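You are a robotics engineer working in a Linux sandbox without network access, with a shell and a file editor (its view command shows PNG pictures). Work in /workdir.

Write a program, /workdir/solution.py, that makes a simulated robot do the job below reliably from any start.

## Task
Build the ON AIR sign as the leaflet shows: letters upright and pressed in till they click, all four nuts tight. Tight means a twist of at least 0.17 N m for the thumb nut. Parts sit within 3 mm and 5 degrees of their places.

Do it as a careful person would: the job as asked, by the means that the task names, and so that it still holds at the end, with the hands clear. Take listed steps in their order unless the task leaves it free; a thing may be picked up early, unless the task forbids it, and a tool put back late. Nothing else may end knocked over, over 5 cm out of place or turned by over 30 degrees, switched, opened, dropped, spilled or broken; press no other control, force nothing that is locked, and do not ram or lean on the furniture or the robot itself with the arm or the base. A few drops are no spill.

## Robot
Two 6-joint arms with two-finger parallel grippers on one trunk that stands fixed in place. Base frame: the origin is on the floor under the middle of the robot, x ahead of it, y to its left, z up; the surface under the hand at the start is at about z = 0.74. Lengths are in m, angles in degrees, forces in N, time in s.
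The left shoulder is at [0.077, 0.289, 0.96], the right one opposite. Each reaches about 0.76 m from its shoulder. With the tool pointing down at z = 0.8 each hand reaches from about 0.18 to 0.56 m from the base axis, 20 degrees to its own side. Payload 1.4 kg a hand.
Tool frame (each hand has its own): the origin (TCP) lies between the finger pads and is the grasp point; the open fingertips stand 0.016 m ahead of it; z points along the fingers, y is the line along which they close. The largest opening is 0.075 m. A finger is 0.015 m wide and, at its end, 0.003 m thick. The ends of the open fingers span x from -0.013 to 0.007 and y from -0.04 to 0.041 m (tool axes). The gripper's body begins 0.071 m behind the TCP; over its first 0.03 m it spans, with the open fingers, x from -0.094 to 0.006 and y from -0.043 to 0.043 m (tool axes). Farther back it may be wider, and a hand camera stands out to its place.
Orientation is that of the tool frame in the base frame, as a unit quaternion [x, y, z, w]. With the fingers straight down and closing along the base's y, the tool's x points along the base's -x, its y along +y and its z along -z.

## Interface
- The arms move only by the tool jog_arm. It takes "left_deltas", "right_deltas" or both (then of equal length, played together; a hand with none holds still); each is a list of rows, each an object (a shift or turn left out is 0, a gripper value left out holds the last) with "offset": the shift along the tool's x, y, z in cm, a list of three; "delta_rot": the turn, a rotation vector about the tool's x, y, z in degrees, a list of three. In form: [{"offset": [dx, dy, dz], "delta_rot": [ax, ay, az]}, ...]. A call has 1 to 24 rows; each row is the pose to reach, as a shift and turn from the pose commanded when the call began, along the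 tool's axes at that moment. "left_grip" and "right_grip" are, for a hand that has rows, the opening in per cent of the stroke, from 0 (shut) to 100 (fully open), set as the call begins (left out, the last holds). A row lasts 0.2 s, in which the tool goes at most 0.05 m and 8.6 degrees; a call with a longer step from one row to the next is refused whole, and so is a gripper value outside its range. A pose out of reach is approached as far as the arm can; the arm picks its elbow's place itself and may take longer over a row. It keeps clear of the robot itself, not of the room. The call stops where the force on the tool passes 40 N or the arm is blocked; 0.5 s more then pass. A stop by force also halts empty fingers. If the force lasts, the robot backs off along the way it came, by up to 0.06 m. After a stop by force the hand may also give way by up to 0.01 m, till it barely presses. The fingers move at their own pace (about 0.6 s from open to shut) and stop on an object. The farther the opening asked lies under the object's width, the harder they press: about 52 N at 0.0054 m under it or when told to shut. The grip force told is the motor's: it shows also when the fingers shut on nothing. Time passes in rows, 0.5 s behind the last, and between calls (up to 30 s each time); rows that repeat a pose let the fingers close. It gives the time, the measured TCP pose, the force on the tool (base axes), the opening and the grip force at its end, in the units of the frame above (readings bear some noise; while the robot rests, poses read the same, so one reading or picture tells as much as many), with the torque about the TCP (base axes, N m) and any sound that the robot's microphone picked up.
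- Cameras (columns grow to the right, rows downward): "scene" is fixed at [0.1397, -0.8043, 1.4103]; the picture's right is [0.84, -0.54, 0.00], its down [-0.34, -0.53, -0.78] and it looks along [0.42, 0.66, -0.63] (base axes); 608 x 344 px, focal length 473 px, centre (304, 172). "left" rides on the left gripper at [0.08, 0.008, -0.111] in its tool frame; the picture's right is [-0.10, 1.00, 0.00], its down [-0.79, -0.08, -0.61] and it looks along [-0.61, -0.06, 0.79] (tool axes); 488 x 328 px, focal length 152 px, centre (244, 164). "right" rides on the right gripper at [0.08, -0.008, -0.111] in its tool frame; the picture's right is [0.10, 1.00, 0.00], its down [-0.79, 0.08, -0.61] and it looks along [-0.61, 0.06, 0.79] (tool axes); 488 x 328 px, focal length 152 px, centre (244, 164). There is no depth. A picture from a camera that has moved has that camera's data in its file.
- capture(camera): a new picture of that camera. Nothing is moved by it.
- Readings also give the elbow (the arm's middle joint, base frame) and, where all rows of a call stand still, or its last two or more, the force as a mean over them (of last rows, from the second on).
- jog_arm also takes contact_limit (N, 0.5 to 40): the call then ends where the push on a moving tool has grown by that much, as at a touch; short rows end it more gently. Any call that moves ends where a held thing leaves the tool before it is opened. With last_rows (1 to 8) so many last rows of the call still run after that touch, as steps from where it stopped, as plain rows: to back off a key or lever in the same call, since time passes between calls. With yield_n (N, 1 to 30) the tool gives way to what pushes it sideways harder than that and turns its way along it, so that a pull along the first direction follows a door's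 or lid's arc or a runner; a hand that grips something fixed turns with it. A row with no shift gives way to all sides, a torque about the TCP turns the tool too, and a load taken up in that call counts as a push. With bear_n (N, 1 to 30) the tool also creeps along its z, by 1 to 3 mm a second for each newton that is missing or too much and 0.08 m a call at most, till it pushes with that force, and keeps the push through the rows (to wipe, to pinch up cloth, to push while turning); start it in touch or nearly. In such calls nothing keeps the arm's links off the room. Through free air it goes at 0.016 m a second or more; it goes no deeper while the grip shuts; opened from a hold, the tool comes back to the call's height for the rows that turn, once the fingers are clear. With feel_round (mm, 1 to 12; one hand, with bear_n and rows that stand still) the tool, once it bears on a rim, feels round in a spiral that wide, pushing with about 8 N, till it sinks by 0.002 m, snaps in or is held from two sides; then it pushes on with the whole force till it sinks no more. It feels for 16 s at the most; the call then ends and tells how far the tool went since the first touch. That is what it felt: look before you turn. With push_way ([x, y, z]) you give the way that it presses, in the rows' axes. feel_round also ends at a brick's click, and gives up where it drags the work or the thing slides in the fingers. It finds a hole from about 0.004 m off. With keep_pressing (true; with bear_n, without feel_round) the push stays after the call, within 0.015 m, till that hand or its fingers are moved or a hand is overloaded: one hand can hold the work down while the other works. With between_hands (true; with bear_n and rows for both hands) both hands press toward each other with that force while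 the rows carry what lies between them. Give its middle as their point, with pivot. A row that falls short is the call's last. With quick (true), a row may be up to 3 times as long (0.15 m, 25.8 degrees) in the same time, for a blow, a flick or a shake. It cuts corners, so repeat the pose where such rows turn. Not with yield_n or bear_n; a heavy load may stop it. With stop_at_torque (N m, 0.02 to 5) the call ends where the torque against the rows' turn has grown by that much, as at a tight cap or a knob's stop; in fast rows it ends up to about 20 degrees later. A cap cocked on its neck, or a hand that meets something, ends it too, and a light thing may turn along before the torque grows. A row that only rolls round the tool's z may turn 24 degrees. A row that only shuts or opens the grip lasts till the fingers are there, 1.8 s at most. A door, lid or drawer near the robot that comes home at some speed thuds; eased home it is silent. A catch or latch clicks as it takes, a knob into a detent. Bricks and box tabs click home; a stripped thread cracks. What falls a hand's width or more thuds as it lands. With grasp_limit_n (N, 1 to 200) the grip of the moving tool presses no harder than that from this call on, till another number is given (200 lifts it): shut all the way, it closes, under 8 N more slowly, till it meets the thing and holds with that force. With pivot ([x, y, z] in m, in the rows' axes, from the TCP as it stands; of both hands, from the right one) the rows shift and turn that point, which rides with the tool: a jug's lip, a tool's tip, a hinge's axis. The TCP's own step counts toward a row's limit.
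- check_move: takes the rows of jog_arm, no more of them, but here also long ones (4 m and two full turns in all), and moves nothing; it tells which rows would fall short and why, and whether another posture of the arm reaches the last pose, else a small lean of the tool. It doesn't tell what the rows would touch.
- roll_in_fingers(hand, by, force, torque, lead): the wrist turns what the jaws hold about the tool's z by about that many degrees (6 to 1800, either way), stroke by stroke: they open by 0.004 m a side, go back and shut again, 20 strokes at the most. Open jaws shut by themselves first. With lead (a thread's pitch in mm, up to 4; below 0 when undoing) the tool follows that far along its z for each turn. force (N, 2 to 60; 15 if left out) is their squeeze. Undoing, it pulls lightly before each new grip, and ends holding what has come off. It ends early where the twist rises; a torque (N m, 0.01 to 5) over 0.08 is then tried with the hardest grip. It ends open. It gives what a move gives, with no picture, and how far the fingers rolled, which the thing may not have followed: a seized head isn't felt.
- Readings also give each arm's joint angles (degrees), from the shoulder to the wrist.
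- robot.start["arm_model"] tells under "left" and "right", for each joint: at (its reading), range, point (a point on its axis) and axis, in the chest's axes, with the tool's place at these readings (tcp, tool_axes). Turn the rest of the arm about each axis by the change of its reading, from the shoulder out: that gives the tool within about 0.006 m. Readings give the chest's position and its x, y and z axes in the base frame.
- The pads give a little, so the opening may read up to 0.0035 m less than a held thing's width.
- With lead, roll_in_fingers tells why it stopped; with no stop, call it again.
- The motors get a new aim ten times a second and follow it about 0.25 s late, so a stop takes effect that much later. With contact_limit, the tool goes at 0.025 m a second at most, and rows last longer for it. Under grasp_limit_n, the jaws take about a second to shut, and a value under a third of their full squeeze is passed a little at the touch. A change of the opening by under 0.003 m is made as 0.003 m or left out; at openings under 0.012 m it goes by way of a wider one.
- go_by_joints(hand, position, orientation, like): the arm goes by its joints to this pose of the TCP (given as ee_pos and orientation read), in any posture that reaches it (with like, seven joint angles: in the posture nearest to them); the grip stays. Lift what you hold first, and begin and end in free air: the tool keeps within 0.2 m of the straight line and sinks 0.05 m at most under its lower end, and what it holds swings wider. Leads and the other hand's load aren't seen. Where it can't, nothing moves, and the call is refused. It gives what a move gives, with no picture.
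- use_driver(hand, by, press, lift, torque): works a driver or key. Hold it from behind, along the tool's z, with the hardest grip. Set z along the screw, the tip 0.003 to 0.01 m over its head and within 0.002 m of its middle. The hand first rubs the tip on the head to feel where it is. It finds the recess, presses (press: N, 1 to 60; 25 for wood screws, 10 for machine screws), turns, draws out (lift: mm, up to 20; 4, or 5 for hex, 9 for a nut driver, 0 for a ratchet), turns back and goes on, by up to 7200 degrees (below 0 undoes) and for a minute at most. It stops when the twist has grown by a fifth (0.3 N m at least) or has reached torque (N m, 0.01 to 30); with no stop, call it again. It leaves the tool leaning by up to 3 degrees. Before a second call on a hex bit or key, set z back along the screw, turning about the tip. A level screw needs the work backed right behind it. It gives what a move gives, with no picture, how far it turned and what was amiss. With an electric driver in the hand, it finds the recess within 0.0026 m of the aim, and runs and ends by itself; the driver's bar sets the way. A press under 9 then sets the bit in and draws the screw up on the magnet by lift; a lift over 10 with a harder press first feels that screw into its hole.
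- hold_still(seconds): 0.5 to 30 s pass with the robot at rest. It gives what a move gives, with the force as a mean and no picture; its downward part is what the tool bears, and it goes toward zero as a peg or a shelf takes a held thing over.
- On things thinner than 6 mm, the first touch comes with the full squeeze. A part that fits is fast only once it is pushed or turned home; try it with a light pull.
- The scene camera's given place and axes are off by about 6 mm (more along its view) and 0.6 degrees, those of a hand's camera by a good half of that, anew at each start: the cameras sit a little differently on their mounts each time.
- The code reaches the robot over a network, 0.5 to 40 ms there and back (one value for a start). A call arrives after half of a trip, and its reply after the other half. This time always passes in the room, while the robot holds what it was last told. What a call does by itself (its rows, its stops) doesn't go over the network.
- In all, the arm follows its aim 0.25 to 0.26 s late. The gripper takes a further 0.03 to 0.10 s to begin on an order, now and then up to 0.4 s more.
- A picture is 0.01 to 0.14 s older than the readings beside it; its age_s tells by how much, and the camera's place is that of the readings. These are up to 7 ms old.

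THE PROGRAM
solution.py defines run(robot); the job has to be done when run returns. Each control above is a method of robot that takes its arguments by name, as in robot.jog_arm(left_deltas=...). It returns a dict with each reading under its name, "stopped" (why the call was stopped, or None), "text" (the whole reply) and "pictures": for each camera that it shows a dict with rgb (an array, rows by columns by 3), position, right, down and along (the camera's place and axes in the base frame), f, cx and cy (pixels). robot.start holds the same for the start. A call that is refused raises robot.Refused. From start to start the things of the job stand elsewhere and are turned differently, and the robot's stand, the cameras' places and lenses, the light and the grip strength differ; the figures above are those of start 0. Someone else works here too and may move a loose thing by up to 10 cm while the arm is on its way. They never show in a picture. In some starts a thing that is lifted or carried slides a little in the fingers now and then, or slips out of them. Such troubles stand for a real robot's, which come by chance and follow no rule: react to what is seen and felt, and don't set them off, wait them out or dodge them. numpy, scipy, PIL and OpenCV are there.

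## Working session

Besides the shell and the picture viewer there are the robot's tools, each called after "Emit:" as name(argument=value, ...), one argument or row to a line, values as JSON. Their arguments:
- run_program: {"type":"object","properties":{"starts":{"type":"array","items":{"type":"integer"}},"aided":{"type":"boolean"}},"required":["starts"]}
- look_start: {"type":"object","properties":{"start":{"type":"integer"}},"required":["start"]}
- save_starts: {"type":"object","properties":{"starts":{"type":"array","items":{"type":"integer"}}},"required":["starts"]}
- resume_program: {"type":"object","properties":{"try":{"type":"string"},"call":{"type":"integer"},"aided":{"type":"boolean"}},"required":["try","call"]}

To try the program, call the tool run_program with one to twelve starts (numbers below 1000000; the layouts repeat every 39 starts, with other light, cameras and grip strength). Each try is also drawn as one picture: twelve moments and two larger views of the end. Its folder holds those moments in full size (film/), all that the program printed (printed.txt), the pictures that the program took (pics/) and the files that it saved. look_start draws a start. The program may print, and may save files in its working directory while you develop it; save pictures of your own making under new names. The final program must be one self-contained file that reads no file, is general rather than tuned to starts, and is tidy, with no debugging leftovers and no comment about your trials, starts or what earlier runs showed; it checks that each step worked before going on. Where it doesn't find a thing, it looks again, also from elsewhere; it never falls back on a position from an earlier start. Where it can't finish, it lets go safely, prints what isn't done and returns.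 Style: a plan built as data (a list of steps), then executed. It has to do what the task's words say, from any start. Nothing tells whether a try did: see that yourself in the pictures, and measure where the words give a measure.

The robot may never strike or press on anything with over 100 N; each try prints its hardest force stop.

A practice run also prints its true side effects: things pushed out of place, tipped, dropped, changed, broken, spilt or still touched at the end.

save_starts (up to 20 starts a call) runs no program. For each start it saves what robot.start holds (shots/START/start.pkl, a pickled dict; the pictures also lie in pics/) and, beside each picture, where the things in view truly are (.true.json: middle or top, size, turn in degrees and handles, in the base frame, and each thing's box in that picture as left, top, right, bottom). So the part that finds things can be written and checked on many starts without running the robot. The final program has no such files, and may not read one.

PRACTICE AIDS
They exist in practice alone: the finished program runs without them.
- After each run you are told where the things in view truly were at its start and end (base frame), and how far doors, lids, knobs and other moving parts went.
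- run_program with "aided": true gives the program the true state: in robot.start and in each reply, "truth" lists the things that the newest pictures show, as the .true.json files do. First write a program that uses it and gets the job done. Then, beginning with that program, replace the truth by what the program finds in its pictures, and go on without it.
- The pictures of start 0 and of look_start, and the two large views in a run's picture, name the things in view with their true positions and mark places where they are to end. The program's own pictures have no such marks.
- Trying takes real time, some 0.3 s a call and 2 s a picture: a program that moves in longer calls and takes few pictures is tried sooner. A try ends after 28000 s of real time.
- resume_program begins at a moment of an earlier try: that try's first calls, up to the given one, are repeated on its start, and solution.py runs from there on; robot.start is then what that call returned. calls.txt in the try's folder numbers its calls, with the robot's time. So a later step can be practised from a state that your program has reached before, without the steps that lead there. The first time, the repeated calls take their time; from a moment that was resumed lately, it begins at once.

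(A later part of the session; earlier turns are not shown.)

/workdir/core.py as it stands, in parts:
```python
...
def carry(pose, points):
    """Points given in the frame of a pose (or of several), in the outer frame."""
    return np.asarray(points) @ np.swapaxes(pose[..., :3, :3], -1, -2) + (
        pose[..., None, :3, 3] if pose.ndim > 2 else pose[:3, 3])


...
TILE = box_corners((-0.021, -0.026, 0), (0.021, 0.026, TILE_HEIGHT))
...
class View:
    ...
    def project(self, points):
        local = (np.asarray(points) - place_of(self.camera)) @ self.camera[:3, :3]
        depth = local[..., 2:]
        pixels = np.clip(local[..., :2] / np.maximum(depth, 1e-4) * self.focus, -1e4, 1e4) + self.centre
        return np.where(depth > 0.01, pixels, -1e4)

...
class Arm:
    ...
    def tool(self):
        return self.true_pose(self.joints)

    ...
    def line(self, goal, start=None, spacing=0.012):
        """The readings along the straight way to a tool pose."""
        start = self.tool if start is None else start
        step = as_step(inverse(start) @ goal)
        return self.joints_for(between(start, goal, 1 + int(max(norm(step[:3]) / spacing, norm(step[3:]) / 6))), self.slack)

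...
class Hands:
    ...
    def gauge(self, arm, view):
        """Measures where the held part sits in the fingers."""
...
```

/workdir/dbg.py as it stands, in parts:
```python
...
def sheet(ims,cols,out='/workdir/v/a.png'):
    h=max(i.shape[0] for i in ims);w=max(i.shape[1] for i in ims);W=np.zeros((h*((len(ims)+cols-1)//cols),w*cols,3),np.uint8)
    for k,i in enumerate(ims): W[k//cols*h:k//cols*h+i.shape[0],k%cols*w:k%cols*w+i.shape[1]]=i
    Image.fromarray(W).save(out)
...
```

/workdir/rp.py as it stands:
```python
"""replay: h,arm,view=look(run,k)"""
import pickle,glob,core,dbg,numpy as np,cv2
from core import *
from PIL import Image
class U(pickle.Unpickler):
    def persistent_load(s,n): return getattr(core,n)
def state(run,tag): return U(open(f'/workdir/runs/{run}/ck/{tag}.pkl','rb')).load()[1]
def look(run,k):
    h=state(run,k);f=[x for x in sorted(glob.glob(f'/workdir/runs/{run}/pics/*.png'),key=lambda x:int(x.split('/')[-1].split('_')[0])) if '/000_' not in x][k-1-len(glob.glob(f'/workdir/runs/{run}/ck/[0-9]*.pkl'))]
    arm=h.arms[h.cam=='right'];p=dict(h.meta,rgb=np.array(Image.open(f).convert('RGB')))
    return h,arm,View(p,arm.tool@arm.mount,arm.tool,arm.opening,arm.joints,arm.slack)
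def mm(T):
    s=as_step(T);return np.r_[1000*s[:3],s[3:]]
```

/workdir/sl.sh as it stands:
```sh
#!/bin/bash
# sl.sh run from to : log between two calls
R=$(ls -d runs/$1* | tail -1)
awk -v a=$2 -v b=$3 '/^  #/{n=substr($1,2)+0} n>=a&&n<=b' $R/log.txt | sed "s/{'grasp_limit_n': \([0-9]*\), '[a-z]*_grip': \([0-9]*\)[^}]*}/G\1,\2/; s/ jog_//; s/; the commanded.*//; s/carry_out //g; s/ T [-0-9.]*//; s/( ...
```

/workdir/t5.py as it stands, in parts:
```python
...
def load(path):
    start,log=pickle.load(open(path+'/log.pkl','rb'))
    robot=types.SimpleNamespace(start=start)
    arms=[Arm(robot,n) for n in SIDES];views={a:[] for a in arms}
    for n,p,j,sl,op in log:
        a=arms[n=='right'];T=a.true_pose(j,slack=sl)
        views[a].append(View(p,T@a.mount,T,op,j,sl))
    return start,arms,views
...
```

```bash
cd /workdir; sed -i 's|^R=.*|R=runs/$1; [ -d $R ] \|\| R=$(ls -d runs/$1* \| tail -1)|' sl.sh; ./sl.sh 052_start21 40 470 | grep "PICK\|held\|LOWER\|TOUCH\|STEP\|SETB" | sed 's/(pic \([0-9]*\)) LOOK/\1/; s/case \[[^]]*\] held//' | cut -c1-130 | awk '/in case/{n++; if(n%3!=1)next}!/in case/{n=0}{print}'; ./sl.sh 052_start2 136 156 170
```

```text
=====STEP 1 press in the letter O cpu 20 real 67 sim 62.7
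TOUCH_DOWN rise 0.2 
20 held O [-1.42 -0.27 22.64] in case [-382.97 -104.63 0.36] lean 0.4 true [-383.81 -105.08 0. ] 0 
PICK ('left', 'O', 0, 0.052, array([ 1.42, -0.27, 1.86, 0.02, -0.53, 0.03])) 
21  O [-1.65 -0.26 22.6 ] in case [-112.29 -0.88 44.25] lean 1.2 true [-114. -0.17 44. ] 0 
24  O [-1.85 -0.31 22.54] in case [-117.22 -0.63 41.03] lean 0.4 true [-118. -0.37 39. ] 2 
LOWER [-0.6 0.42 1.77 -0.25 0.22 0.12] 
=====STEP 2 press in the letter N cpu 21 real 103 sim 125.3
TOUCH_DOWN rise 0.4 
27  N [ 8.19 -0. 27.1 ] in case [-301.38 117.56 1.24] lean 0.2 true [-304.32 113.83 0. ] 0 
PICK ('left', 'N', 33, 0.052, array([ 1.9 , -0. , -2.17, 0. , 0.26, 0. ])) 
28  N [12.18 0. 24.6 ] in case [-71.37 1.24 42.59] lean 0.5 true [-69.99 1.67 41. ] 1 
31  N [12.85 0. 24.19] in case [-63.92 -2.79 33.14] lean 0.8 true [-62.02 -2.56 31. ] 1 
34  N [13.3 -0. 23.92] in case [-66.34 -2.86 35.26] lean 1.0 true [-63.02 -2.5 33. ] 2 
37  N [13.17 0. 24. ] in case [-66.23 -4.69 35.83] lean 0.8 true [-64.05 -4.33 34. ] 2 
40  N [12.43 0. 24.44] in case [-64.71 -5.42 34.48] lean 1.3 true [-63.05 -4.33 34. ] 1 
43  N [12.73 0. 24.26] in case [-64.45 -2.85 37.31] lean 0.9 true [-62.03 -2.23 35. ] 1 
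46  N [13.11 -0. 24.03] in case [-67.01 -2.93 33.87] lean 0.5 true [-64.03 -2.15 32. ] 2 
SETBACK the N does not go onto its place < fit_letter g lower
47  N [12.91 0. 24.15] in case [-118.17 -104.4 16.95] lean 0.4 true [-119.45 -104.36 17. ] 2 
TOUCH_DOWN rise 11.3 
TOUCH_DOWN rise 1.0 
61  N [-0.63 0.01 23.66] in case [-115.88 -106.92 0.18] lean 0.4 true [-118.16 -106.73 0. ] 0 
PICK ('left', 'N', 5, 0.052, array([ 1.73, 0.01, 1.44, 0.06, -0.59, -0.08])) 
62  N [-0.83 -0.05 23.66] in case [-65.04 4.92 41.24] lean 1.1 true [-66.96 4.6 40. ] 0 
LOWER [ 0.97 0.35 0.03 0.33 -0.18 -0.09] 
=====STEP 3 press in the letter A cpu 36 real 241 sim 337.4
TOUCH_DOWN rise 0.7 
64  A [ 4.25 -0.08 26.83] in case [ -37.7 -117.12 1.9 ] lean 0.8 true [ -38.02 -117.36 0. ] 0 
PICK ('left', 'A', 17, 0.042, array([ 0.08, 0.56, -1.39, -0.07, 0.02, -0.02])) 
65  A [ 4.35 -0.07 26.8 ] in case [12.23 2.04 41.33] lean 0.3 true [12. -0.14 40. ] 0 
LOWER [ 0.49 0.4 -0.97 0.18 -0.33 0.2 ] 
=====STEP 4 press in the letter I cpu 37 real 261 sim 369.3
TOUCH_DOWN rise 0.1 
68 held I [ 6.62 0.06 27.43] in case [-286.1 2.38 0.26] lean 0.4 true [-282.02 0.21 0. ] 0 
PICK ('left', 'I', 33, 0.052, array([ 3.39, 0.06, -1.58, -0.06, 0.32, 0.03])) 
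69 held I [ 5.93 0.01 27.86] in case [59.95 -0.68 35.98] lean 0.9 true [53. -0.6 36. ] 0 
72 held I [ 5.51 -0.09 28.12] in case [62.27 -3.11 36.07] lean 0.7 true [54.96 -3.63 34. ] 2 
75 held I [ 5.37 -0.13 28.2 ] in case [61.17 -1.49 38.54] lean 0.8 true [54.97 -2.63 38. ] 2 
78 held I [ 5.19 -0.14 28.31] in case [63.38 -5.11 34.83] lean 1.2 true [53.95 -4.61 33. ] 2 
81 held I [ 5.16 -0.14 28.33] in case [61.87 -1.57 34.42] lean 0.6 true [54.97 -2.63 33. ] 2 
84 held I [ 4.73 -0.07 28.6 ] in case [64.51 -1.52 36.88] lean 0.7 true [55.98 -1.64 35. ] 3 
87 held I [ 4.63 -0.1 28.65] in case [64.2 1.63 40.67] lean 0.1 true [57.02 1.35 39. ] 2 
90 held I [ 4.57 -0.13 28.69] in case [65.63 -0.42 35.77] lean 0.2 true [57. -0.65 34. ] 2 
SETBACK the I does not go onto its place < fit_letter g lower
93 held I [ 4.12 -0.14 28.97] in case [ 18.8 -167.9 22.01] lean 0.6 true [ 9.1 -167.11 20. ] 2 
TOUCH_DOWN rise 10.6 
TOUCH_DOWN rise -0.4 
107 held I [ 5.16 0. 24.69] in case [ 6.44 -165.34 -0.71] lean 0.3 true [ 11.47 -166.11 0. ] 0 
PICK ('right', 'I', 25, 0.052, array([ 1.11, 0. , 0.89, 0.01, 0.18, -0. ])) 
108  I [ 5.18 0. 24.68] in case [72.22 -2.35 38.73] lean 0.9 true [71.97 -2.89 37. ] 1 
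LOWER [ 1.34 -4. 1.94 -0.61 -0.43 0.01] 
SETBACK the I has not clicked < run run fit_letter
(pic 35) LOOK case [ 0.23 -0.59 0.8 -0.11] held A [-3.41 -0.24 22.53] in case [11.45 0.55 40.3 ] lean 0.3 true [12.06 -1.64 40. ] 0 
 #137 205.0 l n=3 [ 344.1 -125.8 797.8] F [-0.4, -0.5, 0.3] w 0.041 
 #138 206.2 l n=3 [ 343.9 -124.1 789.8] F [-0.8, 0.0, -0.5] w 0.041 
 #139 207.3 l n=3 [ 345. -126.4 804.9] F [0.0, -0.1, -1.2] w 0.041 
(pic 36) LOOK case [ 0.7 -0.61 1.19 -0.22] held A [-3.37 -0.2 22.53] in case [12.04 1.01 38.59] lean 0.4 true [12.03 -0.61 38. ] 0 
 #141 208.6 l n=3 [ 343.3 -126.6 798.5] F [2.3, -2.3, -0.2] w 0.041 
 #142 209.8 l n=3 [ 345.6 -129.2 796.2] F [-0.5, 0.2, -0.7] w 0.041 
 #143 210.9 l n=3 [ 343.8 -124.1 805.5] F [0.8, -1.0, -0.1] w 0.041 
(pic 37) LOOK case [-0.09 0.26 0.2 -0.08] held A [-3.36 -0.19 22.53] in case [10.6 -1.2 40.22] lean 0.5 true [11.08 -2.67 40. ] 0 
 #145 212.2 l n=3 [ 343.6 -124.9 796.9] F [-0.3, 1.1, 0.2] w 0.041 
 #146 213.3 l n=3 [ 345.1 -126. 790.7] F [-0.2, -0.5, -1.2] w 0.041 
 #147 214.7 l n=4 [ 345.8 -126. 782.7] F [1.85, -0.91, 2.32] w 0.041 
LOWER [ 0.67 0.09 -0.75 0.22 -0.1 0.24] 
 #148 215.8 l n=3 [ 345.2 -125.3 780.7] F [1.55, -2.4, 9.13] w 0.041 
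 #149 217.0 l n=3 [ 344.4 -125. 779.4] F [-0.01, -0.38, 12.39] w 0.041 
 #150 218.1 l n=3 [ 344.3 -124.5 778. ] F [0.46, -0.55, 16.99] w 0.041 
 #151 219.2 l n=3 [ 343.2 -123.9 775.8] F [1.48, -1.76, 22.04] w 0.041 
 #152 220.4 l n=3 [ 341.5 -123.5 774.2] F [1.22, -2.12, 26.34] w 0.041 
 #153 221.6 l n=3 [ 344.3 -125.9 781.9] F [1.24, -2.03, 29.52] w 0.041 stopped in row 3 (left hand): the arm was blocked (hand on something outside)
 #154 222.7 l n=2 [ 345.7 -126.3 782.4] F [1.6, -1.8, 5.0] w 0.041 
 #155 224.5 l n=1 G200,62 [ 345.6 -126. 783.7] F [-0.04, 0.41, -0.02] w 0.0472 
 #156 226.1 l n=5 [ 344. -120.1 800.5] F [-2.3, 1.8, -1.1] w 0.0472 
SETBACK the A has not clicked < run run fit_letter
CHECKPOINT r156 156
```

```bash
cd /workdir; cat > z8.py <<'EOF'
from rp import *
import sys
np.set_printoptions(precision=2,suppress=True,linewidth=220)
run=sys.argv[1];ims=[]
ov=dbg.spy(core)
for k in map(int,sys.argv[2:]):
    h,arm,v=look(run,k);b=h.bench
    p0=arm.load.pose;fit=h.gauge(arm,v);im=ov(scale=6)
    c=(v.project(carry(v.tool@arm.load.pose,TILE))+.5)*6-.5
    for i,j in ((1,3),(3,7),(7,5),(5,1)): cv2.line(im,tuple(c[i].astype(int)),tuple(c[j].astype(int)),(0,255,255),1)
    ims.append(im[650:1130,1240:1700]);print(k,mm(p0)[:3],mm(arm.load.pose)[:3],fit.seen,fit.agreed)
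dbg.sheet(ims,3)
EOF
python3 z8.py 052_start21 68 69 78 27 28 34
```

```text
68 [10.62  0.   24.96] [ 6.62  0.06 27.43] [10] [7]
69 [ 6.62  0.06 27.43] [ 5.93  0.01 27.86] [10] [9]
78 [ 5.23 -0.11 28.29] [ 5.19 -0.14 28.31] [10] [8]
27 [10.25  0.   25.83] [ 8.19 -0.   27.1 ] [18] [7]
28 [ 8.19 -0.   27.1 ] [12.18  0.   24.6 ] [18] [7]
34 [12.8   0.   24.22] [13.3  -0.   23.92] [18] [7]
```

View /workdir/v/a.png

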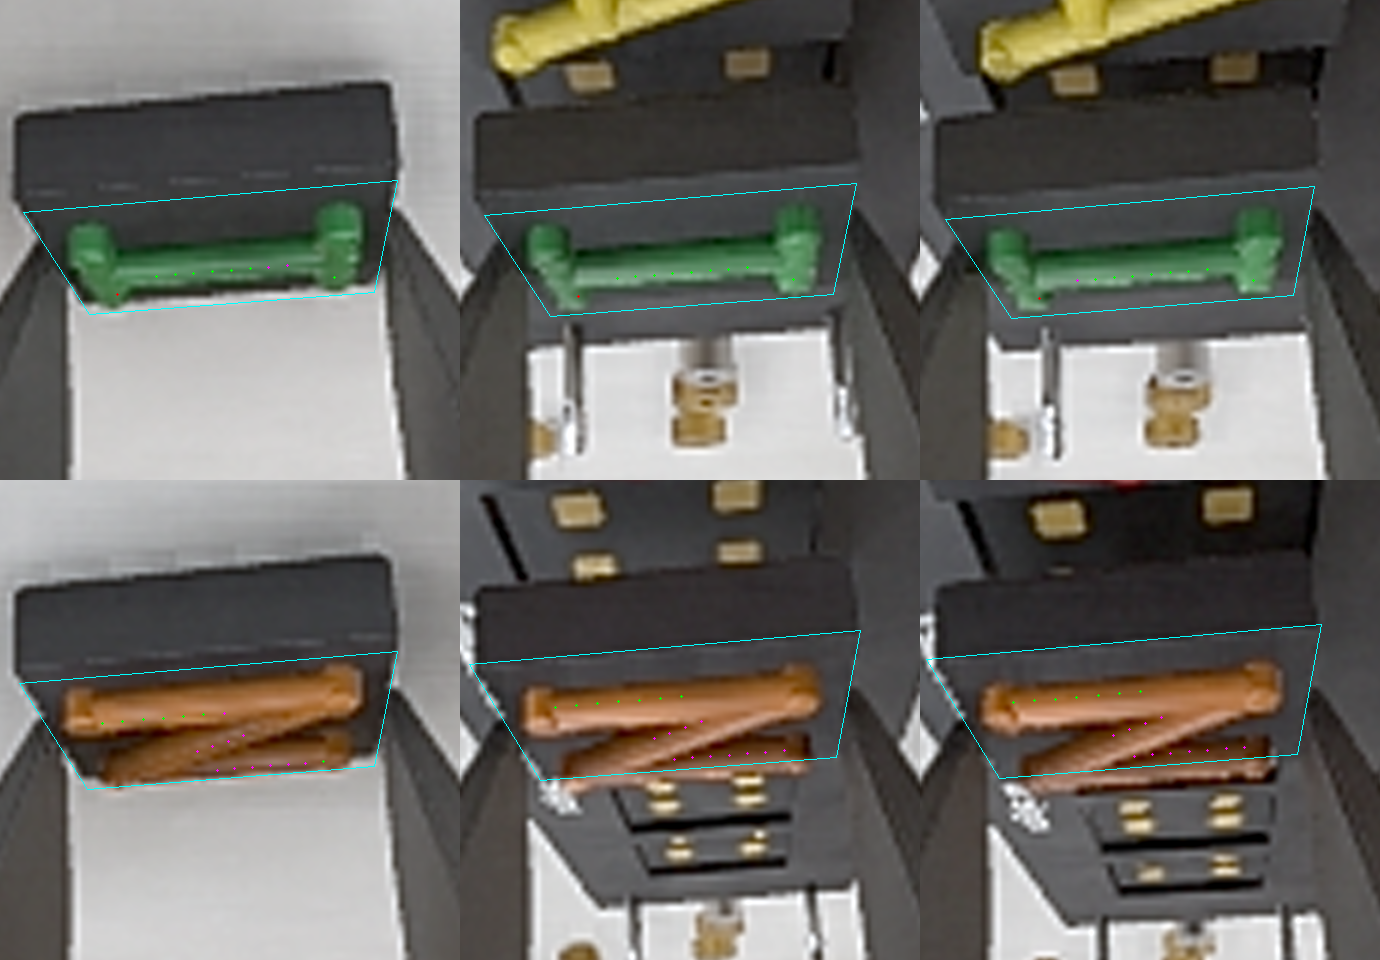

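```bash
cd /workdir; grep -h -B1 "snap" runs/052*/log.txt | sed 's/ jog_//; s/ w 0.*T [-0-9.]*//' | tr -s ' ' | cut -c1-100; ./sl.sh 052_start6 38 300 | grep -v "^ #\|^(pic [0-9]*) LOOK \(case \[[^]]*\] \)\?$\|CHECK" | sed 's/(pic \([0-9]*\)) LOOK/\1/; s/case \[[^]]*\] held//' | cut -c1-250 | head -40
```

```text
 #67 113.4 l n=3 [351.4 3.7 777.3] F [-0.91, 0.81, 16.9] 
 #68 115.0 l n=3 [350.9 3.8 775.1] F [-0.56, 0.59, 21.45] heard: snap
--
 #108 165.0 l n=3 [348.9 -52.5 778.3] F [0.34, -1.12, 19.0] 
 #109 166.1 l n=3 [348.4 -53. 776.3] F [0.27, -1.23, 23.34] heard: snap
--
 #79 120.4 l n=3 [520.3 170.4 773.5] F [-1.7, 0.91, 25.28] 
 #80 121.6 l n=3 [518.3 171.7 768.9] F [1.15, -0.5, 29.67] heard: snap
--
 #250 332.8 l n=3 [521. 119.5 777.9] F [0.65, -0.2, 13.61] 
 #251 333.9 l n=3 [521. 120.4 776.3] F [2.25, -0.74, 18.46] heard: snap
--
 #275 364.4 l n=3 [520.3 41.8 781.7] F [-0.53, 0.52, 13.22] 
 #276 365.5 l n=3 [520. 41.8 779.5] F [-0.46, 0.87, 17.33] heard: snap
(pic 18)  #40 61.6 r n=12 [ 285.3 -420.9 927.6] F [1.6, -0.3, 1.0] w 0.075 
=====STEP 1 press in the letter O cpu 20 real 67 sim 61.6
SETBACK the O is not where it was < fit_letter fetch g pick find
RECOVERED [('N', [460, 428], 11), ('A', [361, 186], 12), ('O', [678, 301], 5), ('I', [479, 258], 11), ('nut', [443, -308], 12), ('nut', [702, -146], 12), ('R', [366, 296], 6), ('sleeve', [393, -373], 
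SETBACK the O is not where it was < fit_letter fetch g pick find
RECOVERED [('N', [459, 428], 16), ('A', [360, 186], 16), ('O', [677, 301], 5), ('I', [479, 258], 16), ('nut', [443, -307], 16), ('nut', [701, -147], 16), ('R', [365, 296], 9), ('sleeve', [393, -373], 
SETBACK the O is not where it was < fit_letter fetch g pick find
RECOVERED [('N', [458, 427], 21), ('A', [360, 186], 20), ('O', [677, 301], 5), ('I', [478, 257], 21), ('nut', [443, -307], 20), ('nut', [702, -145], 20), ('R', [365, 294], 12), ('sleeve', [394, -373],
SETBACK the O is not where it was < fit_letter fetch g pick find
RECOVERED [('N', [458, 427], 26), ('A', [360, 186], 24), ('O', [676, 302], 5), ('I', [478, 257], 26), ('nut', [443, -307], 24), ('nut', [701, -145], 24), ('R', [364, 296], 15), ('sleeve', [393, -372],
TOUCH_DOWN rise 1.8 
72 held O [ 7.88 -0.07 24.23] in case [ 375.64 -220.6 3.58] lean 1.1 true [ 380.73 -209.1 0. ] 0 
PICK ('left', 'O', 47, 0.052, array([ 4.31, -0.07, 1.19, 0.06, 1. , -0. ])) 
73 held O [ 8.12 -0.14 24.01] in case [-112.93 3. 30.49] lean 1.0 true [-112.03 1.55 27. ] 1 
74 held O [ 8.26 -0.22 23.87] in case [-112.57 3.93 31.27] lean 1.2 true [-111.04 2.56 26. ] 1 
75 held O [ 8.38 -0.24 23.77] in case [-112.81 0.89 32.87] lean 0.7 true [-111. -0.44 28. ] 1 
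76 held O [ 8.32 -0.28 23.83] in case [-116.39 0.47 37.8 ] lean 0.2 true [-113.98 -2.47 32. ] 1 
77 held O [ 8.29 -0.33 23.85] in case [-113.31 4.61 27.68] lean 1.7 true [-111.03 1.56 22. ] 2 
78 held O [ 8.37 -0.38 23.78] in case [-113.89 2.69 31.33] lean 0.7 true [-112.02 0.55 27. ] 1 
79 held O [ 8.4 -0.44 23.74] in case [-112.46 4.39 31.99] lean 1.3 true [-110.03 1.58 27. ] 1 
80 held O [ 8.44 -0.45 23.71] in case [-116.66 -1.28 38.62] lean 0.1 true [-114.96 -3.49 34. ] 1 
81 held O [ 8.34 -0.45 23.81] in case [-116.64 2.34 33.37] lean 1.1 true [-114. -0.47 29. ] 1 
82 held O [ 8.22 -0.46 23.92] in case [-114.03 2.08 39.12] lean 0.5 true [-112. -0.45 35. ] 1 
83 held O [ 8.27 -0.42 23.88] in case [-110.97 1.96 27.21] lean 1.6 true [-109. -0.41 22. ] 2 
84 held O [ 8.23 -0.44 23.92] in case [-115.78 -1.28 40.71] lean 0.4 true [-113.96 -3.47 37. ] 0 
85 held O [ 8.19 -0.42 23.96] in case [-115.67 2.44 29.72] lean 0.4 true [-114. -0.47 25. ] 1 
86 held O [ 8.29 -0.4 23.87] in case [-112.85 3.2 29.65] lean 1.0 true [-111.02 0.56 25. ] 1 
87 held O [ 8.26 -0.38 23.9 ] in case [-115.1 -1.23 36.18] lean 0.5 true [-113.98 -2.47 31. ] 1 
88 held O [ 8.24 -0.38 23.92] in case [-116.94 1.51 36.75] lean 0.7 true [-113.99 -1.47 32. ] 0 
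89 held O [ 8.13 -0.33 24.03] in case [-113.89 2.28 27.01] lean 0.9 true [-112.02 0.55 22. ] 1 
90 held O [ 7.95 -0.34 24.21] in case [-115.65 -0.93 43.1 ] lean 0.3 true [-111.95 -4.45 39. ] 0 
91 held O [ 7.97 -0.33 24.19] in case [-111.03 4.23 29.78] lean 1.3 true [-108.02 0.6 24. ] 2 
92 held O [ 8.03 -0.3 24.15] in case [-112.56 1.74 32.46] lean 0.7 true [-109.99 -1.42 27. ] 1 
93 held O [ 7.92 -0.26 24.27] in case [-113.89 3.96 34.73] lean 1.0 true [-110.02 0.58 29. ] 1 
94 held O [ 7.95 -0.27 24.25] in case [-109.68 1.81 25.93] lean 1.7 true [-107. -0.38 20. ] 2 
95 held O [ 7.92 -0.27 24.29] in case [-116.89 -0.29 34.87] lean 0.3 true [-113.98 -2.47 30. ] 0 
96 held O [ 7.8 -0.24 24.43] in case [-116.6 1.87 35.18] lean 0.6 true [-113. -0.46 30. ] 1 
SETBACK the O does not go onto its place < fit_letter g lower
97 held O [ 7.89 -0.24 24.35] in case [-107.82 108.34 27.52] lean 1.1 true [-106.39 106.63 25. ] 1 
TOUCH_DOWN rise 8.2 
```

```bash
cd /workdir && ls && wc -l src/*.py
```

```text
D.pkl
FE.pkl
S.pkl
__pycache__
a1.py
build.py
c0.py
c1.py
c2.py
c3.py
c4.py
c5.py
c6.py
c7.py
c8.py
cl.sh
core.py
dbg.py
dev.py
e1.py
e2.py
e3.py
e4.py
e5.py
e6.py
ed.py
f1.py
g0.py
g1.py
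g2.py
g3.py
g4.py
g5.py
g6.py
k0.py
kin.py
lay.py
lg.sh
mkshots.py
mont.py
n1.py
n2.py
pic.py
pics
q1.py
q2.py
q3.py
q4.py
r1.py
r2.py
r3.py
r4.py
r5.py
rp.py
runs
s0.py
shots
sim.py
sl.sh
solution.py
src
st.sh
start0
t1.py
t2.py
t3.py
t4.py
t5.py
t6.py
tab.py
v
x1.py
x2.py
x3.py
x4.py
x5.py
x6.py
x7.py
x8.py
x9.py
xc.py
xl.py
xr.py
xs.py
z1.py
z2.py
z3.py
z4.py
z5.py
z6.py
z7.py
z8.py
   263 src/a_geometry.py
   434 src/b_vision.py
   222 src/c_arm.py
   151 src/d_bench.py
   139 src/e_route.py
   423 src/f_hands.py
   242 src/g_cover.py
    30 src/h_steps.py
    81 src/i_nuts.py
    43 src/z_plan.py
  2028 total
```

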